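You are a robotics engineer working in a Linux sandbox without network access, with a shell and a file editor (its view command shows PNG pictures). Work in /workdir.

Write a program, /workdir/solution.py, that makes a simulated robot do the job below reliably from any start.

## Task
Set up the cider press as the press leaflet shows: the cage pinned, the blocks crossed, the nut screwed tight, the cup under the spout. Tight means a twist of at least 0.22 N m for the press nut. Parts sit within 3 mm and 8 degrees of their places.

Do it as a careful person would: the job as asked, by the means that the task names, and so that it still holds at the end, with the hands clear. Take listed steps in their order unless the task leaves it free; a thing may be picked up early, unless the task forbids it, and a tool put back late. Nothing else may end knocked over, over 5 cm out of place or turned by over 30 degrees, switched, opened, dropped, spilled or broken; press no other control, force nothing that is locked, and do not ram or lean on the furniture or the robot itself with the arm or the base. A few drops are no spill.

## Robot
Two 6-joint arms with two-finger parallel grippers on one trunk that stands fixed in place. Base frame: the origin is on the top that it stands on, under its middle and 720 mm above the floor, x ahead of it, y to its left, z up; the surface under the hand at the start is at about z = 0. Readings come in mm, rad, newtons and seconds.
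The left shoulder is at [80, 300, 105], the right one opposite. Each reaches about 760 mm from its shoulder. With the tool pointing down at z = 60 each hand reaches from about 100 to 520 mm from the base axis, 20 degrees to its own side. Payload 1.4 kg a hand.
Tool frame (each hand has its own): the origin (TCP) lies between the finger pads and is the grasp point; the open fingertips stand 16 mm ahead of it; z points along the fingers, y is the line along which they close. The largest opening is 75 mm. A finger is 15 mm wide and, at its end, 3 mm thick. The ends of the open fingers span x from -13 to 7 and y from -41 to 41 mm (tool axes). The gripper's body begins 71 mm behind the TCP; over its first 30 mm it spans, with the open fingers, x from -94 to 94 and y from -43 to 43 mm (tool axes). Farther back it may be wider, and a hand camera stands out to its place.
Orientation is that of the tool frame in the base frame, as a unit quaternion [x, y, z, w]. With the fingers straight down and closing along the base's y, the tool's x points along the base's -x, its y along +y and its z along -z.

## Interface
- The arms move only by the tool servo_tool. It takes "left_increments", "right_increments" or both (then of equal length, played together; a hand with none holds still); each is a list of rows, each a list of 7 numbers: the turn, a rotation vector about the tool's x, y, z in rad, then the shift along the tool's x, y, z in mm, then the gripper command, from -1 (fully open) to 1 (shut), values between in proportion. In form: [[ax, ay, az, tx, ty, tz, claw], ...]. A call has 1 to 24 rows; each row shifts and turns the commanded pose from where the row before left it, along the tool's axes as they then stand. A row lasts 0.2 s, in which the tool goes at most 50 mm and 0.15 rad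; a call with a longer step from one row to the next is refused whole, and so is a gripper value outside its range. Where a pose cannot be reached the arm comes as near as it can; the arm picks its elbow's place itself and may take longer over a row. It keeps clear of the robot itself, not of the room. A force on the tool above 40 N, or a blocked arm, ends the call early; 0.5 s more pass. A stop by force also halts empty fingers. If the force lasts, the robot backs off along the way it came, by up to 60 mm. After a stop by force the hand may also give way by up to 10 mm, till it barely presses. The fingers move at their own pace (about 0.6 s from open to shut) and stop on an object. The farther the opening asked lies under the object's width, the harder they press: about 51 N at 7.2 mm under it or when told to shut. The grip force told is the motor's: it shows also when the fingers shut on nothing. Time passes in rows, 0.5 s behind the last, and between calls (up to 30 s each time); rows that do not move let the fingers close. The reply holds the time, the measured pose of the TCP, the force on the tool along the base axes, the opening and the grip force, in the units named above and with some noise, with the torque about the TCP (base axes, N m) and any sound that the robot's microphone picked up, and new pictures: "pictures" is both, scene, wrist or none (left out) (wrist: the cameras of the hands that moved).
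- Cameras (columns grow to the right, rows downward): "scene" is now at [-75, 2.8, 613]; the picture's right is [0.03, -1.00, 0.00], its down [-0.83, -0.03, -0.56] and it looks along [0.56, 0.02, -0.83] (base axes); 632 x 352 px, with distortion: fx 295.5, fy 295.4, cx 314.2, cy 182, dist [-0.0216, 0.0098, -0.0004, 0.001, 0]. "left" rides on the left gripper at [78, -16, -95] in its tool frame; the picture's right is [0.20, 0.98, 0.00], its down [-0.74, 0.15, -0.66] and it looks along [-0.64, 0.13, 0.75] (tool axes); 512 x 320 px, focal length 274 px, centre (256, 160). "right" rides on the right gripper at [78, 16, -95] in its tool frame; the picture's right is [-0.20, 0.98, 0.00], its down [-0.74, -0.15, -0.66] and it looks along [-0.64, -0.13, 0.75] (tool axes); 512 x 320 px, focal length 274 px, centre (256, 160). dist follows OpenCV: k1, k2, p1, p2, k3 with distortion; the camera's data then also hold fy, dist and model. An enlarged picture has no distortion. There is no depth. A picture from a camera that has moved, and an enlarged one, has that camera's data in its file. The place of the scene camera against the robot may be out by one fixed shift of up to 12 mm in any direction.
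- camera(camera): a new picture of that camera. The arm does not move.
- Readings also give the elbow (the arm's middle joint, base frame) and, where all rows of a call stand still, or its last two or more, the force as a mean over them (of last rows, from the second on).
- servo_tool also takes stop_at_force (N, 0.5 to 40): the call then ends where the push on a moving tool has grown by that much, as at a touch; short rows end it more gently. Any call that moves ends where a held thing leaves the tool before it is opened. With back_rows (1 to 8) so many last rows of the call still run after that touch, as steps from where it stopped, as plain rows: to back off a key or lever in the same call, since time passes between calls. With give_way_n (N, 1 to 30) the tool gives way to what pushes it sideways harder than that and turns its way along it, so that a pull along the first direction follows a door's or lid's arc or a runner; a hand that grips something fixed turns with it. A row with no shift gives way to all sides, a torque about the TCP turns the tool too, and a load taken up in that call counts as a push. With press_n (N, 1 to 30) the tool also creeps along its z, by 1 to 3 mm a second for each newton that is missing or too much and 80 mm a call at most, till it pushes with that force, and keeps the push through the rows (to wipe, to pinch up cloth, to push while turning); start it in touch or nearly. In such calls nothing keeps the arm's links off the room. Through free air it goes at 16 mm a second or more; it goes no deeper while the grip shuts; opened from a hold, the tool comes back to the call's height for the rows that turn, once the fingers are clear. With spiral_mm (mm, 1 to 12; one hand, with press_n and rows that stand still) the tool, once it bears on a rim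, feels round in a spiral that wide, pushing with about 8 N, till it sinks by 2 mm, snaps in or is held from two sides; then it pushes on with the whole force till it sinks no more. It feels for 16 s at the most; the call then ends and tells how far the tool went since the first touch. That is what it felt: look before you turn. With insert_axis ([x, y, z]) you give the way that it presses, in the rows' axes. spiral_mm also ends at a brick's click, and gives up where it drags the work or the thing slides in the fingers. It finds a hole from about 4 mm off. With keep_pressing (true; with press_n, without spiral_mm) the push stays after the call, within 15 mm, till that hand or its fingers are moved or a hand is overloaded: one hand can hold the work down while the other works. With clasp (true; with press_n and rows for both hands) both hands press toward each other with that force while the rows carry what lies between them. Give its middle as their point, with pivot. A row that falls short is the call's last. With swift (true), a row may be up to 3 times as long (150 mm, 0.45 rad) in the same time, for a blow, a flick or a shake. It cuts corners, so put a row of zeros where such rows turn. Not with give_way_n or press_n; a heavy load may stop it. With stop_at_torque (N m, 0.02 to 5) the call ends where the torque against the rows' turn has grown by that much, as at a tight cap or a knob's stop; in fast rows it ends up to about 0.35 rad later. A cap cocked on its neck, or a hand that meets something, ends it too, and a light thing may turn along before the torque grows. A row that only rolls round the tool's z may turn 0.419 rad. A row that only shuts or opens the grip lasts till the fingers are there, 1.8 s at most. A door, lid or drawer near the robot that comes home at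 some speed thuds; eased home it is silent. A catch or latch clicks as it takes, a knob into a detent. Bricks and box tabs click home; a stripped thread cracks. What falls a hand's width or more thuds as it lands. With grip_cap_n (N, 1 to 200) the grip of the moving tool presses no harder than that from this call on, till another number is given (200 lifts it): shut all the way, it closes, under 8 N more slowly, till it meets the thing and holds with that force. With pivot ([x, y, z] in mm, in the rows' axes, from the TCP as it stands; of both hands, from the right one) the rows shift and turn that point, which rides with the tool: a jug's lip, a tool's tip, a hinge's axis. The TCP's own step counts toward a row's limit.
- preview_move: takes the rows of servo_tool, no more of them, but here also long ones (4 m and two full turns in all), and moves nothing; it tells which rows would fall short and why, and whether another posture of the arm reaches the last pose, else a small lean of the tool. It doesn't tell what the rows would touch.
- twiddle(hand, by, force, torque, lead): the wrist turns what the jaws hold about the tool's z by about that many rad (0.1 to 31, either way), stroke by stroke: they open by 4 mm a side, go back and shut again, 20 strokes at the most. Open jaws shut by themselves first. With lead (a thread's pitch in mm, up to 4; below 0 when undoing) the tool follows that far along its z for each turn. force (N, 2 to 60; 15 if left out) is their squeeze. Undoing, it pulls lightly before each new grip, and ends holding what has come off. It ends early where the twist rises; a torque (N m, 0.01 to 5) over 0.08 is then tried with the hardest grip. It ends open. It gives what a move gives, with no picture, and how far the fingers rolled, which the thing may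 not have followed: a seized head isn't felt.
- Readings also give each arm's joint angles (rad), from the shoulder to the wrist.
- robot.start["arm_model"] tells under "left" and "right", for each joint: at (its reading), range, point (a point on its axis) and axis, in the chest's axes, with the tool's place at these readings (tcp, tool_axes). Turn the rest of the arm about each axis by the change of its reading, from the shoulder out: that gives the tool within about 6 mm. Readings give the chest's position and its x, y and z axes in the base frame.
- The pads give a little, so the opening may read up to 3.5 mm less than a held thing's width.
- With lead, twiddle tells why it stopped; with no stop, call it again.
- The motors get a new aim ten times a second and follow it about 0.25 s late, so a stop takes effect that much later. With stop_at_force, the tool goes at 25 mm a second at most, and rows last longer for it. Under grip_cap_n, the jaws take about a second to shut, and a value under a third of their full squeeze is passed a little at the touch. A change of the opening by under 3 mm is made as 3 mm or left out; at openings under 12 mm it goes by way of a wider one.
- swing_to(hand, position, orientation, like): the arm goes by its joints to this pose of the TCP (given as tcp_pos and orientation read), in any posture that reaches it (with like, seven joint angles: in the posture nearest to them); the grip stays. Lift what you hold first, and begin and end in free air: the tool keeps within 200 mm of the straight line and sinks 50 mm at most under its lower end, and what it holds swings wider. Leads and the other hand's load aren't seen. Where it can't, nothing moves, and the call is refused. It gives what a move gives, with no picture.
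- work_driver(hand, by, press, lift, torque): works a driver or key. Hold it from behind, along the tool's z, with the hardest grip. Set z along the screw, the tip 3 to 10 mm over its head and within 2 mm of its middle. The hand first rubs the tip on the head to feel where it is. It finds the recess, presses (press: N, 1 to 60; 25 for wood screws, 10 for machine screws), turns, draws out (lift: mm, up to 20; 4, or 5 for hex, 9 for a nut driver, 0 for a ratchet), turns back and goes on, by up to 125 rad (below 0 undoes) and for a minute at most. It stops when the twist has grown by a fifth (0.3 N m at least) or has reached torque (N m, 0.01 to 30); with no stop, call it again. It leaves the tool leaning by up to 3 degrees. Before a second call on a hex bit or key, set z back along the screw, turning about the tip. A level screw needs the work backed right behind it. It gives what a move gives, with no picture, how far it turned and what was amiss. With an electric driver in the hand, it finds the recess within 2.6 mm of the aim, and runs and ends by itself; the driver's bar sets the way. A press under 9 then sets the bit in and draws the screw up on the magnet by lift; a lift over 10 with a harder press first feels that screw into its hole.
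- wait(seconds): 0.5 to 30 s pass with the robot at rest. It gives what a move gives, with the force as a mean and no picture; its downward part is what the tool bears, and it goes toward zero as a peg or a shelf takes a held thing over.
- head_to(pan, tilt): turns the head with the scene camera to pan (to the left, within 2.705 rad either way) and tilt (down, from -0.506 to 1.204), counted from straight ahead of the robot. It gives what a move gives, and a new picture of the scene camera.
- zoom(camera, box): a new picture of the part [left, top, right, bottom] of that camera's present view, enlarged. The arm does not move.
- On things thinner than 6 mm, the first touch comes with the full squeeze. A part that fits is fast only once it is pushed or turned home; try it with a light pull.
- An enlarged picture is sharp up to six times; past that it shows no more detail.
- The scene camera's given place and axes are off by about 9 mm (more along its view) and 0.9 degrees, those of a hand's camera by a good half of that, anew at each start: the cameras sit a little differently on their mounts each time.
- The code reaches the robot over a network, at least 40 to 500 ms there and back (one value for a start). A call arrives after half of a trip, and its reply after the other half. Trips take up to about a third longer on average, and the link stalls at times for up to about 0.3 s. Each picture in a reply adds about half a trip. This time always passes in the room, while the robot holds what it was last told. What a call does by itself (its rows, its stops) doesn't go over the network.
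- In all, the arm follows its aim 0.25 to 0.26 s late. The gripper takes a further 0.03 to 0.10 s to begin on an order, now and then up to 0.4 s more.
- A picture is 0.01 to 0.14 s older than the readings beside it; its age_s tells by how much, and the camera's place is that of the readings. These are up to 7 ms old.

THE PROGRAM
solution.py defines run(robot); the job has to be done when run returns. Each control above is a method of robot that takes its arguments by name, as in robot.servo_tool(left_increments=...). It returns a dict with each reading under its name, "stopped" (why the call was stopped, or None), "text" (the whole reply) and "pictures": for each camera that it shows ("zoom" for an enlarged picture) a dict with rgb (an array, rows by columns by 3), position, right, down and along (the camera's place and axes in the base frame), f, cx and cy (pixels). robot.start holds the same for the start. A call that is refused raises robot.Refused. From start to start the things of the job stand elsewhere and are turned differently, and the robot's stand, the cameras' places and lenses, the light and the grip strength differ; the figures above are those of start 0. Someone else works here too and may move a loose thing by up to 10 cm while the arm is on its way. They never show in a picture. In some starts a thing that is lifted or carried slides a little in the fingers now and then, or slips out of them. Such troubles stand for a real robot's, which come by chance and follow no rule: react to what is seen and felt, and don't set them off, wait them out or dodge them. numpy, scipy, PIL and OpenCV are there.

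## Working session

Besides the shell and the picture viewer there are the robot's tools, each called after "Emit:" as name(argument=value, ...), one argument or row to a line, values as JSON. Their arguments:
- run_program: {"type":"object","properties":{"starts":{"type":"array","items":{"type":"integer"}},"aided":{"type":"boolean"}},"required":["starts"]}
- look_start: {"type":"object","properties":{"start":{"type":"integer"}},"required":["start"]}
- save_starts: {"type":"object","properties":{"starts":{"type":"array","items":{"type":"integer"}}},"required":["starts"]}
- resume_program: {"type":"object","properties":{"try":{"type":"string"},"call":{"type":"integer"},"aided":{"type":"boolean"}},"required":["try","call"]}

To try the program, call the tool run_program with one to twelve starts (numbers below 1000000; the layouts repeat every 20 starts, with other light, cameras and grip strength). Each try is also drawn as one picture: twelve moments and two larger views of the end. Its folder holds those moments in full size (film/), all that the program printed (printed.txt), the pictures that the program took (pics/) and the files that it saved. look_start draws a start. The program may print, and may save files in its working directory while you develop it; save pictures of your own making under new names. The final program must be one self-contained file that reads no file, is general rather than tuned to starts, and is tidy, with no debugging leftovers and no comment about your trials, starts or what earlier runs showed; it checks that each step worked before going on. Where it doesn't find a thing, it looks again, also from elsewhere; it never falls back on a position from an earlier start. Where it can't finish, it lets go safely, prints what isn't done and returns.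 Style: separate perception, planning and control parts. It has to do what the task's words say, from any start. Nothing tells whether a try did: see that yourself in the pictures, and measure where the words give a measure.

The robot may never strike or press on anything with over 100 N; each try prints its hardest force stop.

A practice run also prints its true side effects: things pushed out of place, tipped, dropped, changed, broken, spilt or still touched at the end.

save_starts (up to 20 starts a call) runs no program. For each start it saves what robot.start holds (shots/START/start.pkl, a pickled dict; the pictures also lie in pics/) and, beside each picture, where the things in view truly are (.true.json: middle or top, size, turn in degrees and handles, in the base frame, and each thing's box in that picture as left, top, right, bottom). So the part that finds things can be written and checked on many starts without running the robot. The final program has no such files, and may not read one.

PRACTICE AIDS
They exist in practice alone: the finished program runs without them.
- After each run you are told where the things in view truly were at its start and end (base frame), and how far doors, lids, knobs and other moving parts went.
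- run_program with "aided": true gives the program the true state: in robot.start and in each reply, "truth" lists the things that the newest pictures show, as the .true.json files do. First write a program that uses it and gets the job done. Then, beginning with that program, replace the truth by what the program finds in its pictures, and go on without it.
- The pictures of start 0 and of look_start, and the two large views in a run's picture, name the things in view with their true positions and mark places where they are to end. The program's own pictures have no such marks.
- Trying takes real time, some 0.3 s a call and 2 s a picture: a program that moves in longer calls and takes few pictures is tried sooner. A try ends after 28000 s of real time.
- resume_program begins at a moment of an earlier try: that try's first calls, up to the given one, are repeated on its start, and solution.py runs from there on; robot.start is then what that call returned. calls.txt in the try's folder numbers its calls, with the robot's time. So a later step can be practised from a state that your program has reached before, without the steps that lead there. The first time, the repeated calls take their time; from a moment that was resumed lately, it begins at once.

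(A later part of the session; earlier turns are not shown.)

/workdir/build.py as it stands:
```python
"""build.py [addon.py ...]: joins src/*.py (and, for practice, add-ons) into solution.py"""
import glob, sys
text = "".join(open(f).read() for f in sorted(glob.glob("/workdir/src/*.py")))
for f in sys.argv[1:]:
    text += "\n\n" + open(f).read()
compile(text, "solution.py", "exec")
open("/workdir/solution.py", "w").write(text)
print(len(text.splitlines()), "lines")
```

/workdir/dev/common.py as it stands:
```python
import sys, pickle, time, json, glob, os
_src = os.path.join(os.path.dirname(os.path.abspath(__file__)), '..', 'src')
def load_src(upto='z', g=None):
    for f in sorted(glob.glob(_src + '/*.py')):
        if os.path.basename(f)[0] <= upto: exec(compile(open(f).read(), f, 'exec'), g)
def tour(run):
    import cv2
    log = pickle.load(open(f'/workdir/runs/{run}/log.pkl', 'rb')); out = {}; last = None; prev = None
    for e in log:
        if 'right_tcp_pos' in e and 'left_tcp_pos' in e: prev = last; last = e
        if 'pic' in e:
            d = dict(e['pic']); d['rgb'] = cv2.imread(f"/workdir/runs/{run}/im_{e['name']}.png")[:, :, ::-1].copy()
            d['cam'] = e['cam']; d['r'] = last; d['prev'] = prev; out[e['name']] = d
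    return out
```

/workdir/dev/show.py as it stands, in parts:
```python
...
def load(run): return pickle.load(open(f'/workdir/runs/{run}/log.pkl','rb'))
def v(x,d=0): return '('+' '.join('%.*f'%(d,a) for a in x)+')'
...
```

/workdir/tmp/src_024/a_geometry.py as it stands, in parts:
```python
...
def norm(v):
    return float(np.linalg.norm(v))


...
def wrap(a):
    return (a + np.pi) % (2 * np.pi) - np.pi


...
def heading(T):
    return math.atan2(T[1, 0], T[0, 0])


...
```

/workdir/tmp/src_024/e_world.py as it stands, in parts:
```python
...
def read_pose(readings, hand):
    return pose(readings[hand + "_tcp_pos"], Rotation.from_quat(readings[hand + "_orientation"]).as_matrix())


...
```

Emit:
run_program(
  starts=[128,121,122,124,125,129,130,134,135,137,139,120],
  aided=true,
)

```text
start 128: the program ran to its end; ended at 1179 s after 894 calls; force stops 0; side effects: none; picture: runs/024_start128/film.png
truly, at the start (base frame, mm): low-eyed cage half middle [589.0, 38.0, 43.0], turned 130.0 degrees; high-eyed cage half middle [329.0, 260.0, 53.0], turned -89.0 degrees; locking pin middle [215.0, 162.0, 45.0], turned -89.0 degrees; half-moon lid middle [222.0, -512.0, 26.0], turned 85.0 degrees; locking pin middle [270.0, 163.0, 45.0], turned -89.0 degrees; half-moon lid middle [371.0, -487.0, 26.0], turned -90.0 degrees; pressing block middle [271.0, -346.0, 21.0], turned -90.0 degrees; pressing block middle [323.0, -346.0, 21.0], turned -90.0 degrees; pressing block middle [375.0, -346.0, 21.0], turned -90.0 degrees; thrust plate middle [444.0, -346.0, 23.0], turned 0.0 degrees; thrust washer middle [180.0, 272.0, 14.0], turned -155.0 degrees; tasting cup middle [154.0, 112.0, 19.0], turned 125.0 degrees; press nut middle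 [449.0, -480.0, 23.0], turned -90.0 degrees; cage board middle [308.0, 273.0, 22.0], turned -89.0 degrees; cider press middle [280.0, -155.0, 104.0], turned -90.0 degrees; block board middle [334.0, -431.0, 9.0], turned -90.0 degrees
truly, at the end (base frame, mm): low-eyed cage half middle [292.0, -122.0, 93.0], turned -90.0 degrees; high-eyed cage half middle [292.0, -188.0, 93.0], turned -90.0 degrees; locking pin middle [378.0, -155.0, 120.0], turned -147.0 degrees; half-moon lid middle [260.0, -155.0, 124.0], turned 91.0 degrees; locking pin middle [206.0, -155.0, 120.0], turned -121.0 degrees; half-moon lid middle [324.0, -155.0, 123.0], turned -90.0 degrees; pressing block middle [291.0, -187.0, 131.0], turned 0.0 degrees; pressing block middle [324.0, -156.0, 153.0], turned -90.0 degrees; pressing block middle [291.0, -123.0, 131.0], turned 0.0 degrees; pressing block middle [259.0, -156.0, 153.0], turned 91.0 degrees; thrust plate middle [293.0, -156.0, 170.0], turned 91.0 degrees; thrust washer middle [293.0, -155.0, 181.0], turned -48.0 degrees; tasting cup middle [152.0, -154.0, 19.0], turned -116.0 degrees; press nut middle [292.0, -155.0, 199.0], turned -17.0 degrees; cider press middle [280.0, -155.0, 104.0], turned -90.0 degrees; cage board middle [308.0, 273.0, 22.0], turned -89.0 degrees
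Trouble: no washer is found within reach.
Trouble: there is no room for the fingers at the washer.
The press is set up.

start 121: the program ran to its end; ended at 970 s after 731 calls; force stops 0; side effects: none; picture: runs/024_start121/film.png
truly, at the start (base frame, mm): low-eyed cage half middle [314.0, 427.0, 52.0], turned -64.0 degrees; high-eyed cage half middle [355.0, 259.0, 53.0], turned -88.0 degrees; locking pin middle [244.0, 159.0, 45.0], turned -88.0 degrees; half-moon lid middle [286.0, -493.0, 26.0], turned -87.0 degrees; locking pin middle [299.0, 161.0, 45.0], turned -88.0 degrees; half-moon lid middle [381.0, -488.0, 26.0], turned -87.0 degrees; pressing block middle [176.0, -449.0, 17.0], turned -141.0 degrees; pressing block middle [274.0, -352.0, 21.0], turned -87.0 degrees; pressing block middle [326.0, -349.0, 21.0], turned -87.0 degrees; pressing block middle [378.0, -346.0, 21.0], turned -87.0 degrees; thrust plate middle [447.0, -343.0, 23.0], turned 3.0 degrees; thrust washer middle [161.0, 85.0, 5.0], turned -124.0 degrees; tasting cup middle [430.0, 134.0, 29.0], turned -21.0 degrees; press nut middle [549.0, -174.0, 13.0], turned 91.0 degrees; cage board middle [335.0, 272.0, 22.0], turned -88.0 degrees; cider press middle [280.0, -155.0, 104.0], turned -90.0 degrees
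truly, at the end (base frame, mm): low-eyed cage half middle [293.0, -122.0, 93.0], turned -90.0 degrees; high-eyed cage half middle [292.0, -188.0, 93.0], turned -90.0 degrees; locking pin middle [379.0, -155.0, 120.0], turned -131.0 degrees; half-moon lid middle [261.0, -155.0, 124.0], turned 90.0 degrees; locking pin middle [206.0, -155.0, 120.0], turned -119.0 degrees; half-moon lid middle [324.0, -155.0, 123.0], turned -90.0 degrees; pressing block middle [324.0, -155.0, 153.0], turned 90.0 degrees; pressing block middle [260.0, -155.0, 153.0], turned -90.0 degrees; pressing block middle [291.0, -187.0, 131.0], turned 0.0 degrees; pressing block middle [291.0, -123.0, 131.0], turned 1.0 degrees; thrust plate middle [293.0, -155.0, 170.0], turned 91.0 degrees; thrust washer middle [293.0, -155.0, 181.0], turned -172.0 degrees; tasting cup middle [153.0, -155.0, 19.0], turned -51.0 degrees; press nut middle [292.0, -155.0, 199.0], turned 165.0 degrees; cider press middle [280.0, -155.0, 104.0], turned -90.0 degrees; cage board middle [335.0, 272.0, 22.0], turned -88.0 degrees
The press is set up.

start 122: the program ran to its end; ended at 1160 s after 752 calls; force stops 0; side effects: none; picture: runs/024_start122/film.png
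truly, at the start (base frame, mm): low-eyed cage half middle [408.0, 371.0, 53.0], turned 91.0 degrees; high-eyed cage half middle [367.0, 253.0, 53.0], turned -85.0 degrees; locking pin middle [260.0, 148.0, 45.0], turned -85.0 degrees; half-moon lid middle [249.0, -528.0, 26.0], turned -153.0 degrees; locking pin middle [315.0, 152.0, 45.0], turned -85.0 degrees; half-moon lid middle [386.0, -469.0, 26.0], turned -88.0 degrees; pressing block middle [230.0, -334.0, 21.0], turned -88.0 degrees; pressing block middle [463.0, -170.0, 11.0], turned 80.0 degrees; pressing block middle [334.0, -330.0, 21.0], turned -88.0 degrees; pressing block middle [386.0, -328.0, 21.0], turned -88.0 degrees; thrust plate middle [569.0, -169.0, 6.0], turned -74.0 degrees; thrust washer middle [254.0, 371.0, 15.0], turned -173.0 degrees; tasting cup middle [530.0, 14.0, 19.0], turned -16.0 degrees; press nut middle [465.0, -460.0, 23.0], turned -88.0 degrees; cage board middle [346.0, 265.0, 22.0], turned -85.0 degrees; block board middle [348.0, -415.0, 9.0], turned -88.0 degrees
truly, at the end (base frame, mm): low-eyed cage half middle [292.0, -122.0, 93.0], turned -90.0 degrees; high-eyed cage half middle [293.0, -189.0, 93.0], turned -90.0 degrees; locking pin middle [379.0, -156.0, 120.0], turned -116.0 degrees; half-moon lid middle [324.0, -155.0, 123.0], turned -90.0 degrees; locking pin middle [206.0, -155.0, 120.0], turned -129.0 degrees; half-moon lid middle [260.0, -154.0, 123.0], turned 90.0 degrees; pressing block middle [292.0, -188.0, 131.0], turned 0.0 degrees; pressing block middle [292.0, -123.0, 131.0], turned 0.0 degrees; pressing block middle [323.0, -155.0, 153.0], turned -89.0 degrees; pressing block middle [260.0, -156.0, 153.0], turned 91.0 degrees; thrust plate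 middle [292.0, -155.0, 170.0], turned -89.0 degrees; thrust washer middle [291.0, -155.0, 181.0], turned 50.0 degrees; tasting cup middle [152.0, -155.0, 19.0], turned -4.0 degrees; press nut middle [292.0, -155.0, 199.0], turned -9.0 degrees; cider press middle [280.0, -155.0, 104.0], turned -90.0 degrees; cage board middle [346.0, 265.0, 22.0], turned -85.0 degrees
The press is set up.

start 124: the program ran to its end; ended at 992 s after 717 calls; force stops 0; side effects: none; picture: runs/024_start124/film.png
truly, at the start (base frame, mm): low-eyed cage half middle [288.0, 425.0, 53.0], turned -81.0 degrees; high-eyed cage half middle [360.0, 254.0, 53.0], turned -92.0 degrees; locking pin middle [242.0, 162.0, 45.0], turned -92.0 degrees; half-moon lid middle [230.0, -507.0, 26.0], turned 117.0 degrees; locking pin middle [297.0, 160.0, 45.0], turned -92.0 degrees; half-moon lid middle [375.0, -476.0, 26.0], turned -90.0 degrees; pressing block middle [203.0, -379.0, 21.0], turned -79.0 degrees; pressing block middle [277.0, -335.0, 21.0], turned -90.0 degrees; pressing block middle [329.0, -335.0, 21.0], turned -90.0 degrees; pressing block middle [381.0, -336.0, 21.0], turned -90.0 degrees; thrust plate middle [450.0, -336.0, 23.0], turned 0.0 degrees; thrust washer middle [517.0, 144.0, 5.0], turned 104.0 degrees; tasting cup middle [494.0, -8.0, 19.0], turned 1.0 degrees; press nut middle [454.0, -471.0, 23.0], turned -90.0 degrees; cage board middle [341.0, 268.0, 22.0], turned -92.0 degrees; block board middle [339.0, -420.0, 9.0], turned -90.0 degrees
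truly, at the end (base frame, mm): low-eyed cage half middle [293.0, -123.0, 93.0], turned -90.0 degrees; high-eyed cage half middle [292.0, -189.0, 93.0], turned -90.0 degrees; locking pin middle [378.0, -156.0, 120.0], turned -153.0 degrees; half-moon lid middle [260.0, -155.0, 124.0], turned 90.0 degrees; locking pin middle [206.0, -155.0, 120.0], turned -106.0 degrees; half-moon lid middle [325.0, -156.0, 123.0], turned -90.0 degrees; pressing block middle [291.0, -122.0, 131.0], turned 2.0 degrees; pressing block middle [324.0, -155.0, 153.0], turned -90.0 degrees; pressing block middle [259.0, -155.0, 153.0], turned -90.0 degrees; pressing block middle [291.0, -189.0, 131.0], turned 0.0 degrees; thrust plate middle [293.0, -155.0, 170.0], turned 90.0 degrees; thrust washer middle [293.0, -156.0, 181.0], turned 59.0 degrees; tasting cup middle [153.0, -155.0, 19.0], turned 17.0 degrees; press nut middle [292.0, -155.0, 199.0], turned -15.0 degrees; cider press middle [280.0, -155.0, 104.0], turned -90.0 degrees; cage board middle [341.0, 268.0, 22.0], turned -92.0 degrees
The press is set up.

start 125: the program ran to its end; ended at 1035 s after 767 calls; force stops 0; side effects: none; picture: runs/024_start125/film.png
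truly, at the start (base frame, mm): low-eyed cage half middle [327.0, 444.0, 50.0], turned 124.0 degrees; high-eyed cage half middle [372.0, 255.0, 53.0], turned -92.0 degrees; locking pin middle [254.0, 162.0, 45.0], turned -92.0 degrees; half-moon lid middle [208.0, -451.0, 24.0], turned 178.0 degrees; locking pin middle [309.0, 160.0, 45.0], turned -92.0 degrees; half-moon lid middle [392.0, -462.0, 26.0], turned -90.0 degrees; pressing block middle [237.0, -302.0, 21.0], turned 173.0 degrees; pressing block middle [345.0, -321.0, 21.0], turned -90.0 degrees; pressing block middle [397.0, -321.0, 21.0], turned -90.0 degrees; thrust plate middle [466.0, -321.0, 23.0], turned 0.0 degrees; thrust washer middle [179.0, 271.0, 5.0], turned 107.0 degrees; tasting cup middle [554.0, 108.0, 19.0], turned 111.0 degrees; press nut middle [491.0, -164.0, 13.0], turned -74.0 degrees; cage board middle [352.0, 269.0, 22.0], turned -92.0 degrees; block board middle [356.0, -406.0, 9.0], turned -90.0 degrees; cider press middle [280.0, -155.0, 104.0], turned -90.0 degrees
truly, at the end (base frame, mm): low-eyed cage half middle [291.0, -122.0, 93.0], turned -90.0 degrees; high-eyed cage half middle [292.0, -189.0, 93.0], turned -90.0 degrees; locking pin middle [378.0, -155.0, 120.0], turned -153.0 degrees; half-moon lid middle [259.0, -155.0, 123.0], turned 90.0 degrees; locking pin middle [206.0, -156.0, 120.0], turned -120.0 degrees; half-moon lid middle [324.0, -155.0, 123.0], turned -90.0 degrees; pressing block middle [261.0, -155.0, 153.0], turned -90.0 degrees; pressing block middle [291.0, -124.0, 131.0], turned 179.0 degrees; pressing block middle [323.0, -155.0, 153.0], turned -90.0 degrees; pressing block middle [293.0, -187.0, 131.0], turned -1.0 degrees; thrust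 plate middle [293.0, -155.0, 170.0], turned 90.0 degrees; thrust washer middle [293.0, -154.0, 181.0], turned 1.0 degrees; tasting cup middle [152.0, -154.0, 19.0], turned 129.0 degrees; press nut middle [292.0, -155.0, 199.0], turned -4.0 degrees; cider press middle [280.0, -155.0, 104.0], turned -90.0 degrees; cage board middle [352.0, 269.0, 22.0], turned -92.0 degrees
Trouble: the block is not where it was.
The press is set up.

start 129: the program ran to its end; ended at 1127 s after 806 calls; force stops 0; side effects: none; picture: runs/024_start129/film.png
truly, at the start (base frame, mm): low-eyed cage half middle [387.0, 423.0, 49.0], turned -123.0 degrees; high-eyed cage half middle [371.0, 259.0, 53.0], turned -91.0 degrees; locking pin middle [254.0, 165.0, 45.0], turned -91.0 degrees; half-moon lid middle [194.0, -464.0, 23.0], turned -114.0 degrees; locking pin middle [309.0, 164.0, 45.0], turned -91.0 degrees; half-moon lid middle [392.0, -462.0, 26.0], turned -90.0 degrees; pressing block middle [199.0, -331.0, 17.0], turned -69.0 degrees; pressing block middle [293.0, -321.0, 21.0], turned -90.0 degrees; pressing block middle [345.0, -321.0, 21.0], turned -90.0 degrees; pressing block middle [397.0, -321.0, 21.0], turned -90.0 degrees; thrust plate middle [466.0, -321.0, 23.0], turned 0.0 degrees; thrust washer middle [518.0, 26.0, 5.0], turned -1.0 degrees; tasting cup middle [489.0, -129.0, 19.0], turned -131.0 degrees; press nut middle [471.0, -456.0, 23.0], turned -90.0 degrees; cage board middle [352.0, 273.0, 22.0], turned -91.0 degrees; block board middle [356.0, -406.0, 9.0], turned -90.0 degrees
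truly, at the end (base frame, mm): low-eyed cage half middle [293.0, -122.0, 93.0], turned -90.0 degrees; high-eyed cage half middle [293.0, -188.0, 93.0], turned -90.0 degrees; locking pin middle [379.0, -155.0, 120.0], turned -143.0 degrees; half-moon lid middle [261.0, -155.0, 124.0], turned 90.0 degrees; locking pin middle [207.0, -155.0, 120.0], turned -135.0 degrees; half-moon lid middle [323.0, -155.0, 123.0], turned -89.0 degrees; pressing block middle [292.0, -123.0, 131.0], turned -1.0 degrees; pressing block middle [325.0, -156.0, 153.0], turned -90.0 degrees; pressing block middle [260.0, -155.0, 153.0], turned -90.0 degrees; pressing block middle [291.0, -187.0, 131.0], turned 0.0 degrees; thrust plate middle [293.0, -156.0, 170.0], turned 90.0 degrees; thrust washer middle [293.0, -155.0, 181.0], turned -34.0 degrees; tasting cup middle [151.0, -154.0, 19.0], turned -116.0 degrees; press nut middle [292.0, -155.0, 199.0], turned -14.0 degrees; cider press middle [280.0, -155.0, 104.0], turned -90.0 degrees; cage board middle [351.0, 273.0, 22.0], turned -91.0 degrees
Trouble: the pin slipped out of the fingers.
The press is set up.

start 130: the program ran to its end; ended at 1301 s after 796 calls; force stops 0; side effects: none; picture: runs/024_start130/film.png
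truly, at the start (base frame, mm): low-eyed cage half middle [329.0, 424.0, 50.0], turned 9.0 degrees; high-eyed cage half middle [365.0, 257.0, 53.0], turned -90.0 degrees; locking pin middle [250.0, 160.0, 45.0], turned -90.0 degrees; half-moon lid middle [189.0, -451.0, 21.0], turned 49.0 degrees; locking pin middle [305.0, 160.0, 45.0], turned -90.0 degrees; half-moon lid middle [392.0, -462.0, 26.0], turned -90.0 degrees; pressing block middle [241.0, -321.0, 21.0], turned -90.0 degrees; pressing block middle [288.0, -332.0, 21.0], turned 86.0 degrees; pressing block middle [345.0, -321.0, 21.0], turned -90.0 degrees; pressing block middle [397.0, -321.0, 21.0], turned -90.0 degrees; thrust plate middle [547.0, -133.0, 6.0], turned -150.0 degrees; thrust washer middle [546.0, 29.0, 5.0], turned -62.0 degrees; tasting cup middle [430.0, 397.0, 29.0], turned 29.0 degrees; press nut middle [471.0, -456.0, 23.0], turned -90.0 degrees; cage board middle [345.0, 270.0, 22.0], turned -90.0 degrees; block board middle [356.0, -406.0, 9.0], turned -90.0 degrees
truly, at the end (base frame, mm): low-eyed cage half middle [292.0, -122.0, 93.0], turned -90.0 degrees; high-eyed cage half middle [292.0, -189.0, 93.0], turned -90.0 degrees; locking pin middle [379.0, -155.0, 120.0], turned -122.0 degrees; half-moon lid middle [325.0, -156.0, 124.0], turned -90.0 degrees; locking pin middle [205.0, -155.0, 120.0], turned -118.0 degrees; half-moon lid middle [260.0, -155.0, 123.0], turned 90.0 degrees; pressing block middle [260.0, -155.0, 153.0], turned -90.0 degrees; pressing block middle [323.0, -154.0, 153.0], turned 90.0 degrees; pressing block middle [291.0, -187.0, 131.0], turned 0.0 degrees; pressing block middle [292.0, -122.0, 131.0], turned -1.0 degrees; thrust plate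 middle [293.0, -155.0, 170.0], turned -90.0 degrees; thrust washer middle [293.0, -155.0, 181.0], turned -104.0 degrees; tasting cup middle [154.0, -154.0, 19.0], turned 2.0 degrees; press nut middle [292.0, -155.0, 199.0], turned -32.0 degrees; cider press middle [280.0, -155.0, 104.0], turned -90.0 degrees; cage board middle [345.0, 270.0, 22.0], turned -90.0 degrees
The press is set up.

start 134: the program ran to its end; ended at 985 s after 764 calls; force stops 0; side effects: none; picture: runs/024_start134/film.png
truly, at the start (base frame, mm): low-eyed cage half middle [353.0, 473.0, 47.0], turned -52.0 degrees; high-eyed cage half middle [365.0, 257.0, 53.0], turned -90.0 degrees; locking pin middle [250.0, 160.0, 45.0], turned -90.0 degrees; half-moon lid middle [234.0, -456.0, 26.0], turned -140.0 degrees; locking pin middle [305.0, 160.0, 45.0], turned -90.0 degrees; half-moon lid middle [377.0, -476.0, 26.0], turned -89.0 degrees; pressing block middle [201.0, -342.0, 21.0], turned -18.0 degrees; pressing block middle [275.0, -325.0, 21.0], turned -84.0 degrees; pressing block middle [329.0, -336.0, 21.0], turned -89.0 degrees; pressing block middle [381.0, -335.0, 21.0], turned -89.0 degrees; thrust plate middle [570.0, -149.0, 6.0], turned -25.0 degrees; thrust washer middle [224.0, 314.0, 15.0], turned -152.0 degrees; tasting cup middle [529.0, 73.0, 19.0], turned 142.0 degrees; press nut middle [456.0, -470.0, 23.0], turned -89.0 degrees; cage board middle [345.0, 270.0, 22.0], turned -90.0 degrees; block board middle [340.0, -421.0, 9.0], turned -89.0 degrees
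truly, at the end (base frame, mm): low-eyed cage half middle [293.0, -122.0, 93.0], turned -90.0 degrees; high-eyed cage half middle [292.0, -189.0, 93.0], turned -90.0 degrees; locking pin middle [379.0, -156.0, 120.0], turned -147.0 degrees; half-moon lid middle [324.0, -155.0, 124.0], turned -90.0 degrees; locking pin middle [206.0, -155.0, 120.0], turned -137.0 degrees; half-moon lid middle [260.0, -155.0, 123.0], turned 90.0 degrees; pressing block middle [259.0, -155.0, 153.0], turned -90.0 degrees; pressing block middle [323.0, -155.0, 153.0], turned -90.0 degrees; pressing block middle [292.0, -187.0, 131.0], turned 2.0 degrees; pressing block middle [291.0, -122.0, 131.0], turned 1.0 degrees; thrust plate middle [293.0, -155.0, 170.0], turned -90.0 degrees; thrust washer middle [291.0, -155.0, 181.0], turned -151.0 degrees; tasting cup middle [151.0, -155.0, 19.0], turned 160.0 degrees; press nut middle [292.0, -155.0, 199.0], turned -17.0 degrees; cider press middle [280.0, -155.0, 104.0], turned -90.0 degrees; cage board middle [345.0, 270.0, 22.0], turned -90.0 degrees
The press is set up.

start 135: the program ran to its end; ended at 1111 s after 910 calls; force stops 0; side effects: none; picture: runs/024_start135/film.png
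truly, at the start (base frame, mm): low-eyed cage half middle [410.0, 426.0, 48.0], turned -90.0 degrees; high-eyed cage half middle [335.0, 262.0, 53.0], turned -97.0 degrees; locking pin middle [209.0, 181.0, 45.0], turned -97.0 degrees; half-moon lid middle [289.0, -482.0, 26.0], turned -88.0 degrees; locking pin middle [264.0, 174.0, 45.0], turned -97.0 degrees; half-moon lid middle [384.0, -480.0, 26.0], turned -88.0 degrees; pressing block middle [451.0, -172.0, 11.0], turned -3.0 degrees; pressing block middle [170.0, -455.0, 16.0], turned 28.0 degrees; pressing block middle [333.0, -340.0, 21.0], turned -88.0 degrees; pressing block middle [385.0, -338.0, 21.0], turned -88.0 degrees; thrust plate middle [543.0, -165.0, 6.0], turned -167.0 degrees; thrust washer middle [203.0, 332.0, 15.0], turned 59.0 degrees; tasting cup middle [458.0, 116.0, 19.0], turned -126.0 degrees; press nut middle [462.0, -471.0, 23.0], turned -88.0 degrees; cage board middle [317.0, 278.0, 22.0], turned -97.0 degrees; block board middle [346.0, -425.0, 9.0], turned -88.0 degrees
truly, at the end (base frame, mm): low-eyed cage half middle [292.0, -122.0, 93.0], turned -90.0 degrees; high-eyed cage half middle [292.0, -189.0, 93.0], turned -90.0 degrees; locking pin middle [378.0, -156.0, 120.0], turned -157.0 degrees; half-moon lid middle [325.0, -156.0, 124.0], turned -90.0 degrees; locking pin middle [206.0, -155.0, 120.0], turned -129.0 degrees; half-moon lid middle [260.0, -155.0, 123.0], turned 90.0 degrees; pressing block middle [259.0, -155.0, 153.0], turned -89.0 degrees; pressing block middle [324.0, -156.0, 153.0], turned -91.0 degrees; pressing block middle [292.0, -186.0, 131.0], turned 0.0 degrees; pressing block middle [292.0, -122.0, 131.0], turned 0.0 degrees; thrust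 plate middle [293.0, -156.0, 170.0], turned -90.0 degrees; thrust washer middle [293.0, -155.0, 181.0], turned -76.0 degrees; tasting cup middle [151.0, -155.0, 19.0], turned -155.0 degrees; press nut middle [292.0, -155.0, 199.0], turned -17.0 degrees; cider press middle [280.0, -155.0, 104.0], turned -90.0 degrees; cage board middle [317.0, 278.0, 22.0], turned -97.0 degrees
Trouble: the block did not follow the finger.
The press is set up.

start 137: the program ran to its end; ended at 994 s after 802 calls; force stops 0; side effects: none; picture: runs/024_start137/film.png
truly, at the start (base frame, mm): low-eyed cage half middle [403.0, 463.0, 49.0], turned -136.0 degrees; high-eyed cage half middle [373.0, 270.0, 53.0], turned -92.0 degrees; locking pin middle [255.0, 177.0, 45.0], turned -92.0 degrees; half-moon lid middle [173.0, -485.0, 22.0], turned 179.0 degrees; locking pin middle [310.0, 175.0, 45.0], turned -92.0 degrees; half-moon lid middle [334.0, -484.0, 26.0], turned 83.0 degrees; pressing block middle [223.0, -336.0, 21.0], turned -88.0 degrees; pressing block middle [275.0, -335.0, 21.0], turned -88.0 degrees; pressing block middle [327.0, -333.0, 21.0], turned -88.0 degrees; pressing block middle [379.0, -332.0, 21.0], turned -88.0 degrees; thrust plate middle [448.0, -329.0, 23.0], turned 2.0 degrees; thrust washer middle [441.0, 18.0, 5.0], turned 58.0 degrees; tasting cup middle [162.0, 129.0, 19.0], turned 85.0 degrees; press nut middle [457.0, -464.0, 23.0], turned -88.0 degrees; cage board middle [354.0, 284.0, 22.0], turned -92.0 degrees; block board middle [341.0, -418.0, 9.0], turned -88.0 degrees
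truly, at the end (base frame, mm): low-eyed cage half middle [292.0, -122.0, 93.0], turned -90.0 degrees; high-eyed cage half middle [292.0, -189.0, 93.0], turned -90.0 degrees; locking pin middle [379.0, -155.0, 120.0], turned -138.0 degrees; half-moon lid middle [261.0, -156.0, 124.0], turned 90.0 degrees; locking pin middle [206.0, -155.0, 120.0], turned -135.0 degrees; half-moon lid middle [325.0, -156.0, 123.0], turned -90.0 degrees; pressing block middle [292.0, -122.0, 131.0], turned 1.0 degrees; pressing block middle [324.0, -156.0, 153.0], turned -91.0 degrees; pressing block middle [260.0, -156.0, 153.0], turned 90.0 degrees; pressing block middle [291.0, -187.0, 131.0], turned 0.0 degrees; thrust plate middle [293.0, -156.0, 170.0], turned 90.0 degrees; thrust washer middle [293.0, -155.0, 181.0], turned 61.0 degrees; tasting cup middle [152.0, -155.0, 19.0], turned -110.0 degrees; press nut middle [292.0, -155.0, 199.0], turned -17.0 degrees; cider press middle [280.0, -155.0, 104.0], turned -90.0 degrees; cage board middle [354.0, 284.0, 22.0], turned -92.0 degrees
The press is set up.

start 139: the program ran to its end; ended at 1072 s after 748 calls; force stops 0; side effects: none; picture: runs/024_start139/film.png
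truly, at the start (base frame, mm): low-eyed cage half middle [441.0, 432.0, 49.0], turned -5.0 degrees; high-eyed cage half middle [336.0, 256.0, 53.0], turned -92.0 degrees; locking pin middle [217.0, 163.0, 45.0], turned -92.0 degrees; half-moon lid middle [262.0, -489.0, 26.0], turned -99.0 degrees; locking pin middle [272.0, 161.0, 45.0], turned -92.0 degrees; half-moon lid middle [356.0, -504.0, 26.0], turned -99.0 degrees; pressing block middle [168.0, -435.0, 17.0], turned 102.0 degrees; pressing block middle [220.0, -335.0, 21.0], turned -165.0 degrees; pressing block middle [332.0, -357.0, 21.0], turned -99.0 degrees; pressing block middle [383.0, -365.0, 21.0], turned -99.0 degrees; thrust plate middle [538.0, -144.0, 6.0], turned -73.0 degrees; thrust washer middle [287.0, 393.0, 15.0], turned 79.0 degrees; tasting cup middle [512.0, 199.0, 19.0], turned -163.0 degrees; press nut middle [434.0, -511.0, 23.0], turned -99.0 degrees; cage board middle [317.0, 270.0, 22.0], turned -92.0 degrees; cider press middle [280.0, -155.0, 104.0], turned -90.0 degrees
truly, at the end (base frame, mm): low-eyed cage half middle [292.0, -122.0, 93.0], turned -90.0 degrees; high-eyed cage half middle [292.0, -188.0, 93.0], turned -90.0 degrees; locking pin middle [378.0, -155.0, 120.0], turned -152.0 degrees; half-moon lid middle [259.0, -155.0, 123.0], turned 90.0 degrees; locking pin middle [205.0, -155.0, 120.0], turned -123.0 degrees; half-moon lid middle [324.0, -156.0, 123.0], turned -90.0 degrees; pressing block middle [261.0, -154.0, 153.0], turned 91.0 degrees; pressing block middle [324.0, -156.0, 153.0], turned 90.0 degrees; pressing block middle [291.0, -186.0, 131.0], turned 0.0 degrees; pressing block middle [292.0, -122.0, 131.0], turned 0.0 degrees; thrust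 plate middle [292.0, -156.0, 170.0], turned -90.0 degrees; thrust washer middle [291.0, -155.0, 181.0], turned -56.0 degrees; tasting cup middle [153.0, -154.0, 19.0], turned -165.0 degrees; press nut middle [292.0, -155.0, 199.0], turned -5.0 degrees; cider press middle [280.0, -155.0, 104.0], turned -90.0 degrees; cage board middle [317.0, 270.0, 22.0], turned -92.0 degrees
The press is set up.

start 120: the program ran to its end; ended at 1000 s after 747 calls; force stops 0; side effects: none; picture: runs/024_start120/film.png
truly, at the start (base frame, mm): low-eyed cage half middle [358.0, 504.0, 49.0], turned -34.0 degrees; high-eyed cage half middle [301.0, 314.0, 53.0], turned -89.0 degrees; locking pin middle [188.0, 216.0, 45.0], turned -89.0 degrees; half-moon lid middle [153.0, -481.0, 26.0], turned 26.0 degrees; locking pin middle [243.0, 217.0, 45.0], turned -89.0 degrees; half-moon lid middle [327.0, -427.0, 26.0], turned -88.0 degrees; pressing block middle [409.0, -103.0, 11.0], turned 102.0 degrees; pressing block middle [223.0, -289.0, 21.0], turned -88.0 degrees; pressing block middle [275.0, -288.0, 21.0], turned -88.0 degrees; pressing block middle [327.0, -286.0, 21.0], turned -88.0 degrees; thrust plate middle [396.0, -284.0, 23.0], turned 2.0 degrees; thrust washer middle [133.0, 113.0, 5.0], turned 117.0 degrees; tasting cup middle [504.0, 74.0, 19.0], turned -32.0 degrees; press nut middle [482.0, -119.0, 13.0], turned -110.0 degrees; cage board middle [281.0, 328.0, 22.0], turned -89.0 degrees; press leaflet middle [545.0, -390.0, 133.0], turned -90.0 degrees
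truly, at the end (base frame, mm): low-eyed cage half middle [242.0, -71.0, 93.0], turned -90.0 degrees; high-eyed cage half middle [242.0, -138.0, 93.0], turned -90.0 degrees; locking pin middle [328.0, -105.0, 120.0], turned -147.0 degrees; half-moon lid middle [275.0, -105.0, 123.0], turned -90.0 degrees; locking pin middle [155.0, -103.0, 120.0], turned -163.0 degrees; half-moon lid middle [209.0, -104.0, 123.0], turned 90.0 degrees; pressing block middle [274.0, -105.0, 153.0], turned 91.0 degrees; pressing block middle [242.0, -74.0, 131.0], turned -180.0 degrees; pressing block middle [243.0, -136.0, 131.0], turned -180.0 degrees; pressing block middle [210.0, -105.0, 153.0], turned -90.0 degrees; thrust plate middle [243.0, -106.0, 170.0], turned -90.0 degrees; thrust washer middle [243.0, -105.0, 181.0], turned 42.0 degrees; tasting cup middle [102.0, -105.0, 19.0], turned -152.0 degrees; press nut middle [242.0, -105.0, 199.0], turned -171.0 degrees; press leaflet middle [545.0, -390.0, 133.0], turned -90.0 degrees; cider press middle [230.0, -105.0, 104.0], turned -90.0 degrees
Trouble: the low-eyed half slipped out of the fingers.
Trouble: the lid slipped out of the fingers.
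The press is set up.
```

```bash
cd /workdir/dev; export OMP_NUM_THREADS=1 OPENBLAS_NUM_THREADS=1; diff -rq ../src ../tmp/src_024; python3 show.py 024_start128 | grep "washer" | cut -c1-420; echo; python3 show.py 024_start135 | grep -n "drag" | cut -c1-420
```

```text
501>do washer 501>look_again washer 501>look_for washer 539>drag washer left 551>drag washer left 565!do no washer is found within reach 565>recover 
575>do washer 575>look_again washer 575>look_for washer 584>take washer left 4.1 via 588!take there is no room for fingers at washer 588>recover  598>look_again washer 598>look_for washer
638>do washer 638>take washer left 5.3 via 646>lower  660>take washer right 1.6 672>lower 

11:459>do near upper block 459>look_again block 459>look_for block 470>drag block right 481!drag block did not follow finger 481>recover 
13:565>do thrust plate 565>look_again plate 565>look_for plate 574>drag plate right 589>take plate right 3.3 via 597>lower  610>take plate right 0.7 619>lower 
```

```bash
cd /workdir/dev; export OMP_NUM_THREADS=1 OPENBLAS_NUM_THREADS=1; python3 show.py 024_start128 539 566 | cut -c1-150; python3 show.py 024_start128 584 589 | cut -c1-150; cat > tmpq.py <<'EOF'
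from show import *
for run,name,a,b in (('024_start128','thrust washer',500,660),('024_start135','pressing block',459,500)):
    LOG,EV=load(run); last=None
    for i,(n,kw,r) in enumerate(LOG[:b]):
        ts=[t for t in r.get('truth',[]) if t['name']==name and t['centre'][2]<60]
        if ts and i>a:
            c=np.array(ts[0]['centre'])
            if last is None or norm(c-last)>1.5: print(run,i,v(c,1),'tilt',ts[0].get('tilt'))
            last=c
EOF
python3 tmpq.py | head -20; python3 show.py 024_start135 470 482 | cut -c1-150
```

```text
539 camera wash (-0.2 0.5 0.4) t35/34
 539>drag washer left
540 t660 l n17 d130.4 (177.5 261.0 59.9) F(0 -0 1) g0.0 
541 camera wash (-0.2 0.5 0.4) t34/34
542 zoom wash? (-0.2 0.5 0.4) t34/34
543 t662 l n7 d17.4 (174.8 272.4 48.3) F(-0 0 1) g0.0 
544 t664 l n7 d20.8 (177.4 273.4 31.7) F(0 -0 7) g0.0 
545 t665 l n2 d5.4 (176.5 272.8 30.8) F(1 1 9) g0.0 
546 t666 l n2 d3.1 (176.6 272.9 30.4) F(-0 2 14) g0.0 
547 t669 l n11 d35.1 (174.0 275.0 35.5) F(-2 1 3) g0.0 stop_at_f=18.0 STOP stopped in row 11 (left hand): the force on the tool changed by as much as 
548 t670 l n2 d3.0 (173.9 275.3 34.9) F(2 -2 3) g0.0 
549 t672 l n11 d71.3 (172.3 267.5 101.3) F(-0 1 -1) g0.0 
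550 camera wash (-2.1 -0.7 1.5) t32/26
551 zoom wash? (-2.1 -0.7 1.5) t32/26
 551>drag washer left
552 t678 l n4 d50.6 (172.0 267.1 53.2) F(-0 -1 0) g0.0 
553 camera wash (-2.0 -0.5 1.8) t32/26
554 zoom wash? (-2.0 -0.5 1.8) t32/26
555 t680 l n2 d4.2 (173.6 270.4 50.9) F(-1 -2 -0) g0.0 
556 t681 l n7 d19.7 (172.8 270.6 33.9) F(-2 1 6) g0.0 
557 t682 l n2 d2.8 (172.8 270.8 33.8) F(0 2 7) g0.0 
558 t683 l n1 d2.0 (172.6 270.6 33.6) F(-2 1 9) g0.0 
559 t684 l n1 d1.9 (172.7 270.6 33.3) F(0 -0 13) g0.0 
560 t685 l n1 d1.7 (172.4 270.6 32.8) F(1 2 13) g0.0 
561 t688 l n11 d33.2 (162.7 253.1 29.4) F(1 6 21) g0.0 stop_at_f=18.0  
562 t688 l n2 d2.8 (162.8 253.0 29.5) F(0 2 19) g0.0 
563 t691 l n11 d71.7 (160.2 248.1 84.3) F(0 -1 -0) g0.0 
564 camera wash (1.0 4.1 -7.1) t13/19
565 zoom wash? (1.0 4.1 -7.1) t13/19
 565!do no washer is found within reach
 565>recover 
 565>withdraw left
566 t694 l n7 d38.1 (159.3 248.0 122.0) F(0 -1 -3) g0.0 
 566>withdraw right

584 camera wash (-0.0 1.9 -1.2) t18/19 
 584>take washer left 4.1 via
585 t709 l n9 d123.6 (172.1 268.6 89.6) F(0 -1 -1) g51.0 
586 camera wash (-2.0 0.3 4.2) t25/19
587 t711 l n7 d38.9 (161.3 256.3 54.0) F(0 1 -0) g51.0 
588 camera wash (-2.0 -0.0 2.6) t23/19
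 588!take there is no room for fingers at washer
 588>recover 
 588>withdraw left
589 t713 l n6 d39.8 (160.5 256.1 90.5) F(1 -1 -2) g51.0 
 589>withdraw right

024_start128 501 (180.0 272.0 14.0) tilt 34
024_start128 547 (177.0 272.0 13.0) tilt 24
024_start128 561 (170.0 254.0 12.0) tilt 25
024_start128 563 (170.0 254.0 10.0) tilt 19
024_start128 645 (170.0 253.0 36.0) tilt 19
024_start128 649 (300.0 50.0 39.0) tilt 3
024_start128 652 (300.0 50.0 33.0) tilt 2
024_start128 653 (301.0 48.0 7.0) tilt 2
024_start128 654 (300.0 49.0 6.0) tilt 2
024_start135 460 (451.0 -172.0 11.0) tilt 0
024_start135 477 (460.0 -105.0 11.0) tilt 0
470 camera bloc (2.1 3.8 -2.7)
 470>drag block right
471 t541 r n20 d167.4 (446.3 -201.5 45.0) F(-0 -1 1) g0.0 
472 camera bloc (0.6 1.3 -1.4)
473 zoom bloc (0.2 0.2 -0.9)
474 t542 r n2 d3.7 (445.1 -202.3 43.2) F(1 0 1) g0.0 
475 t543 r n1 d2.1 (444.7 -204.4 43.0) F(-4 -0 -1) g0.0 
476 t545 r n6 d19.1 (445.4 -205.6 25.2) F(0 -0 2) g0.0 
477 t549 r n20 d77.6 (450.7 -132.1 18.9) F(-3 -2 1) g0.0 stop_at_f=18.0  
478 t550 r n2 d2.9 (451.2 -133.2 18.9) F(-2 -0 1) g0.0 
479 t553 r n11 d70.2 (450.0 -148.7 77.7) F(-0 0 -1) g0.0 
480 camera bloc?L (3.7 7.1 -0.0)
481 zoom bloc?L (3.6 7.1 -0.0)
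 481!drag block did not follow finger
 481>recover 
 481>withdraw left
 481>withdraw right
482 t555 r n6 d39.9 (450.6 -149.4 120.4) F(-8 -0 -4) g0.0 
```

```bash
cd /workdir; python3 build.py; cp solution.py tmp/solution_clean_024.py; grep -n -i "truth\|pickle\|open(\|debug\|trial\|layout\|TODO\|signal\|time\.\(sleep\|time\)\|earlier\|imwrite" solution.py; grep -n "print(" solution.py; awk 'length>135' solution.py | wc -l; python3 - <<'EOF'
import ast,collections,re
src=open('/workdir/solution.py').read(); t=ast.parse(src)
used=collections.Counter()
for n in ast.walk(t):
    if isinstance(n,ast.Name) and isinstance(n.ctx,ast.Load): used[n.id]+=1
    if isinstance(n,ast.Attribute) and isinstance(n.ctx,ast.Load): used[n.attr]+=1
defs=[n.name for n in ast.walk(t) if isinstance(n,(ast.FunctionDef,ast.ClassDef))]
tops=[x.id for n in t.body if isinstance(n,ast.Assign) for tg in n.targets for x in ast.walk(tg) if isinstance(x,ast.Name)]
attrs={n.attr for n in ast.walk(t) if isinstance(n,ast.Attribute) and isinstance(n.ctx,ast.Store)}
print('unused:',[d for d in defs+tops+sorted(attrs) if not used[d] and not d.startswith('__')])
for f in [n for n in ast.walk(t) if isinstance(n,ast.FunctionDef)]:
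    st={x.id for x in ast.walk(f) if isinstance(x,ast.Name) and isinstance(x.ctx,ast.Store)}|{a.arg for a in f.args.args}
    ld={x.id for x in ast.walk(f) if isinstance(x,ast.Name) and isinstance(x.ctx,ast.Load)}
    u=st-ld-{'_','self'}
    if u: print(f.name,u)
import builtins
known=set(defs+tops)|set(dir(builtins))|{'functools','itertools','math','cv2','np','ConvexHull','Rotation'}
loc={x.id for x in ast.walk(t) if isinstance(x,ast.Name) and isinstance(x.ctx,ast.Store)}|{a.arg for a in ast.walk(t) if isinstance(a,ast.arg)}|{h.name for h in ast.walk(t) if isinstance(h,ast.ExceptHandler)}
print('undefined:',{n.id for n in ast.walk(t) if isinstance(n,ast.Name)}-known-loc)
EOF
```

```text
3094 lines
704:    """One picture from enlarged parts of the same view; later parts cover earlier ones."""
3076:        print("Not done: " + ", ".join(left) + "." if left else "The press is set up.")
3084:                print(f"Trouble: {trouble}.")
3089:            print(f"Trouble: {trouble}.")
4
unused: []
erase {'layer'}
undefined: set()
```

View /workdir/runs/024_start120/film.png

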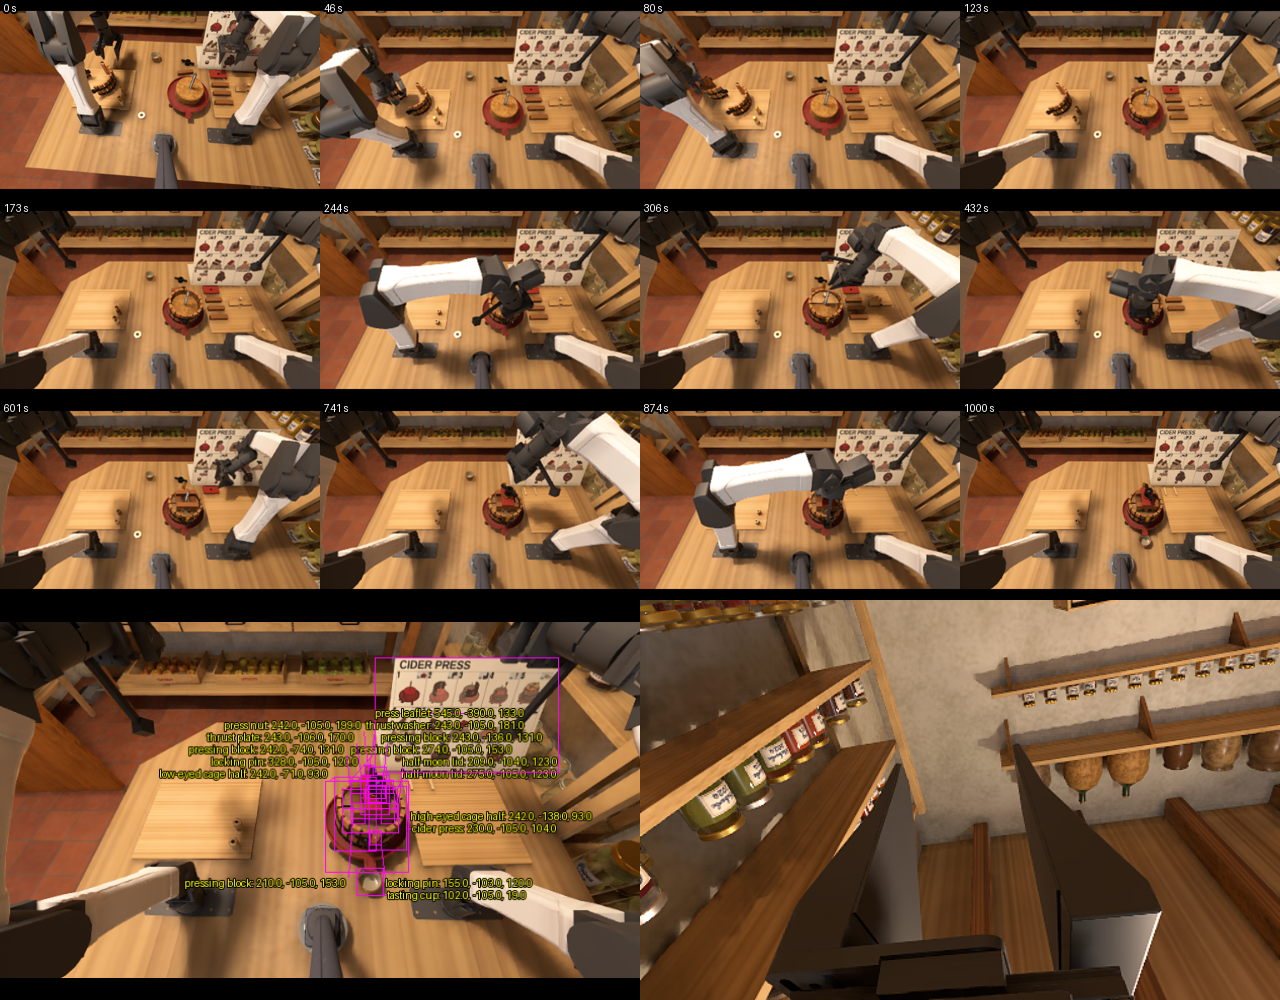

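```bash
cd /workdir/dev; export OMP_NUM_THREADS=1 OPENBLAS_NUM_THREADS=1; cat > twist.py <<'EOF'
"""twist.py: the wrist's twist about z in the last stroke, against that of the free strokes of the same hand"""
from show import *
import glob
out=[]
for f in sorted(glob.glob('/workdir/runs/02[34]_*/log.pkl')):
    run=f.split('/')[-2]; LOG,EV=load(run)
    calls=[(i,kw,r) for i,(n,kw,r) in enumerate(LOG) if 'stop_at_torque' in kw and 'refused' not in r]
    hand=lambda kw:'left' if 'left_increments' in kw else 'right'
    h=hand(calls[-1][1]); free=[r[h+'_wrist_torque'][2] for i,kw,r in calls if hand(kw)==h and not r.get('stopped') and kw['stop_at_torque']<0.3]
    last=[r[h+'_wrist_torque'][2] for i,kw,r in calls[-2:]]
    out.append('%s:%s free %.2f last %.2f %.2f'%(run[9:],h[0],np.median(free) if free else np.nan,*last))
print('\n'.join(' | '.join(out[i:i+3]) for i in range(0,len(out),3)))
EOF
python3 twist.py
```

```text
100:r free 0.01 last -0.07 0.02 | 103:r free 0.05 last 0.00 0.09 | 105:r free 0.04 last 0.01 0.31
106:r free 0.01 last -0.11 0.13 | 107:r free 0.07 last -0.13 0.37 | 108:r free 0.13 last 0.00 0.14
111:r free 0.03 last -0.14 -0.04 | 112:l free 0.11 last 0.06 0.06 | 113:r free 0.03 last -0.01 0.31
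115:r free 0.05 last -0.21 -0.03 | 116:r free 0.03 last -0.07 0.06 | 118:l free 0.06 last -0.10 0.09
120:r free 0.01 last -0.05 0.11 | 121:r free 0.09 last -0.05 0.13 | 122:r free 0.05 last -0.16 -0.14
124:r free 0.01 last -0.06 0.23 | 125:r free 0.09 last -0.08 0.41 | 128:r free 0.00 last -0.07 -0.08
129:r free 0.06 last -0.14 -0.05 | 130:l free 0.12 last -0.18 0.18 | 134:r free 0.01 last -0.18 0.09
135:r free 0.01 last 0.02 0.16 | 137:l free 0.08 last -0.06 0.15 | 139:r free 0.02 last -0.03 0.15
```

```bash
cd /workdir; cd dev; export OMP_NUM_THREADS=1; cat > twist.py <<'EOF'
"""twist.py: the last stroke: stops, the hand's turn and the nut's true turn"""
from show import *
import glob,re
for f in sorted(glob.glob('/workdir/runs/02[34]_*/log.pkl')):
    run=f.split('/')[-2]; LOG,EV=load(run)
    s=[e['call'] for e in EV if e['tag']=='>stroke'][-1]; t=[e['call'] for e in EV if e['tag']=='<stroke'][-1]
    calls=[i for i in range(s,t+1) if 'stop_at_torque' in LOG[i][1]]; h='left' if 'left_increments' in LOG[calls[0]][1] else 'right'
    def nut(i,step):
        while True:
            for x in LOG[i][2].get('truth',[]):
                if x['name']=='press nut': return x
            i+=step
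    prev=next(c[2] for c in LOG[calls[0]-1::-1] if h+'_tcp_pos' in c[2]); a0=heading(read_pose(prev,h)); n0=nut(calls[0]-1,-1); n1=nut(t,-1)
    key=[k for k in n0 if 'turn' in k or 'yaw' in k][0]
    line=' '.join('[%.2f hand %.0f Mz %.2f %s]'%(LOG[i][1]['stop_at_torque'],np.degrees(wrap(a0-heading(read_pose(LOG[i][2],h)))),LOG[i][2][h+'_wrist_torque'][2],'STOP' if LOG[i][2].get('stopped') else '') for i in calls)
    print(run[9:],h[0],line,'nut %.0f'%((n0[key]-n1[key]+20)%180-20),'z',n1['centre'][2])
print(LOG[calls[0]][2].get('stopped'))
EOF
python3 twist.py
```

```text
100 r [0.25 hand 13 Mz -0.07 STOP] [0.62 hand 40 Mz 0.02 STOP] nut 27 z 199.0
103 r [0.25 hand 80 Mz 0.09 ] [0.25 hand 92 Mz 0.00 STOP] [0.62 hand 101 Mz 0.09 STOP] nut 102 z 199.0
105 r [0.25 hand 66 Mz 0.01 STOP] [0.62 hand 95 Mz 0.31 ] nut 77 z 199.0
106 r [0.25 hand 48 Mz -0.11 STOP] [0.62 hand 76 Mz 0.13 STOP] nut 61 z 199.0
107 r [0.25 hand 1 Mz -0.13 STOP] [0.62 hand 32 Mz 0.37 ] nut 6 z 199.0
108 r [0.25 hand 1 Mz 0.00 STOP] [0.62 hand 28 Mz 0.14 STOP] nut 13 z 199.0
111 r [0.25 hand 33 Mz -0.14 STOP] [0.62 hand 51 Mz -0.04 STOP] nut 49 z 199.0
112 l [0.25 hand 0 Mz 0.06 STOP] [0.62 hand 3 Mz 0.06 STOP] nut 2 z 199.0
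113 r [0.25 hand 72 Mz -0.01 STOP] [0.62 hand 101 Mz 0.31 ] nut 88 z 199.0
115 r [0.25 hand 0 Mz -0.21 STOP] [0.62 hand 15 Mz -0.03 STOP] nut 1 z 199.0
116 r [0.25 hand 44 Mz -0.07 STOP] [0.62 hand 61 Mz 0.06 STOP] nut 56 z 199.0
118 l [0.25 hand 1 Mz -0.10 STOP] [0.62 hand 12 Mz 0.09 STOP] nut 11 z 199.0
120 r [0.25 hand 24 Mz -0.05 STOP] [0.62 hand 51 Mz 0.11 STOP] nut 38 z 199.0
121 r [0.25 hand 1 Mz -0.05 STOP] [0.62 hand 14 Mz 0.13 STOP] nut 12 z 199.0
122 r [0.25 hand 0 Mz -0.16 STOP] [0.62 hand 17 Mz -0.14 STOP] nut 3 z 199.0
124 r [0.25 hand 71 Mz -0.06 STOP] [0.62 hand 82 Mz 0.23 STOP] nut 81 z 199.0
125 r [0.25 hand 71 Mz -0.08 STOP] [0.62 hand 100 Mz 0.41 ] nut 82 z 199.0
128 r [0.25 hand 73 Mz -0.07 STOP] [0.62 hand 93 Mz -0.08 STOP] nut 89 z 199.0
129 r [0.25 hand 1 Mz -0.14 STOP] [0.62 hand 8 Mz -0.05 STOP] nut 7 z 199.0
130 l [0.25 hand 1 Mz -0.18 STOP] [0.62 hand 12 Mz 0.18 STOP] nut 11 z 199.0
134 r [0.25 hand 1 Mz -0.18 STOP] [0.62 hand 29 Mz 0.09 STOP] nut 14 z 199.0
135 r [0.25 hand 75 Mz 0.22 ] [0.25 hand 89 Mz 0.02 STOP] [0.62 hand 96 Mz 0.16 STOP] nut 101 z 199.0
137 l [0.25 hand 1 Mz -0.06 STOP] [0.62 hand 3 Mz 0.15 STOP] nut 2 z 199.0
139 r [0.25 hand 65 Mz -0.03 STOP] [0.62 hand 81 Mz 0.15 STOP] nut 76 z 199.0
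stopped in row 16 (right hand): the torque grew by the amount asked; the commanded pose is now the measured one
```

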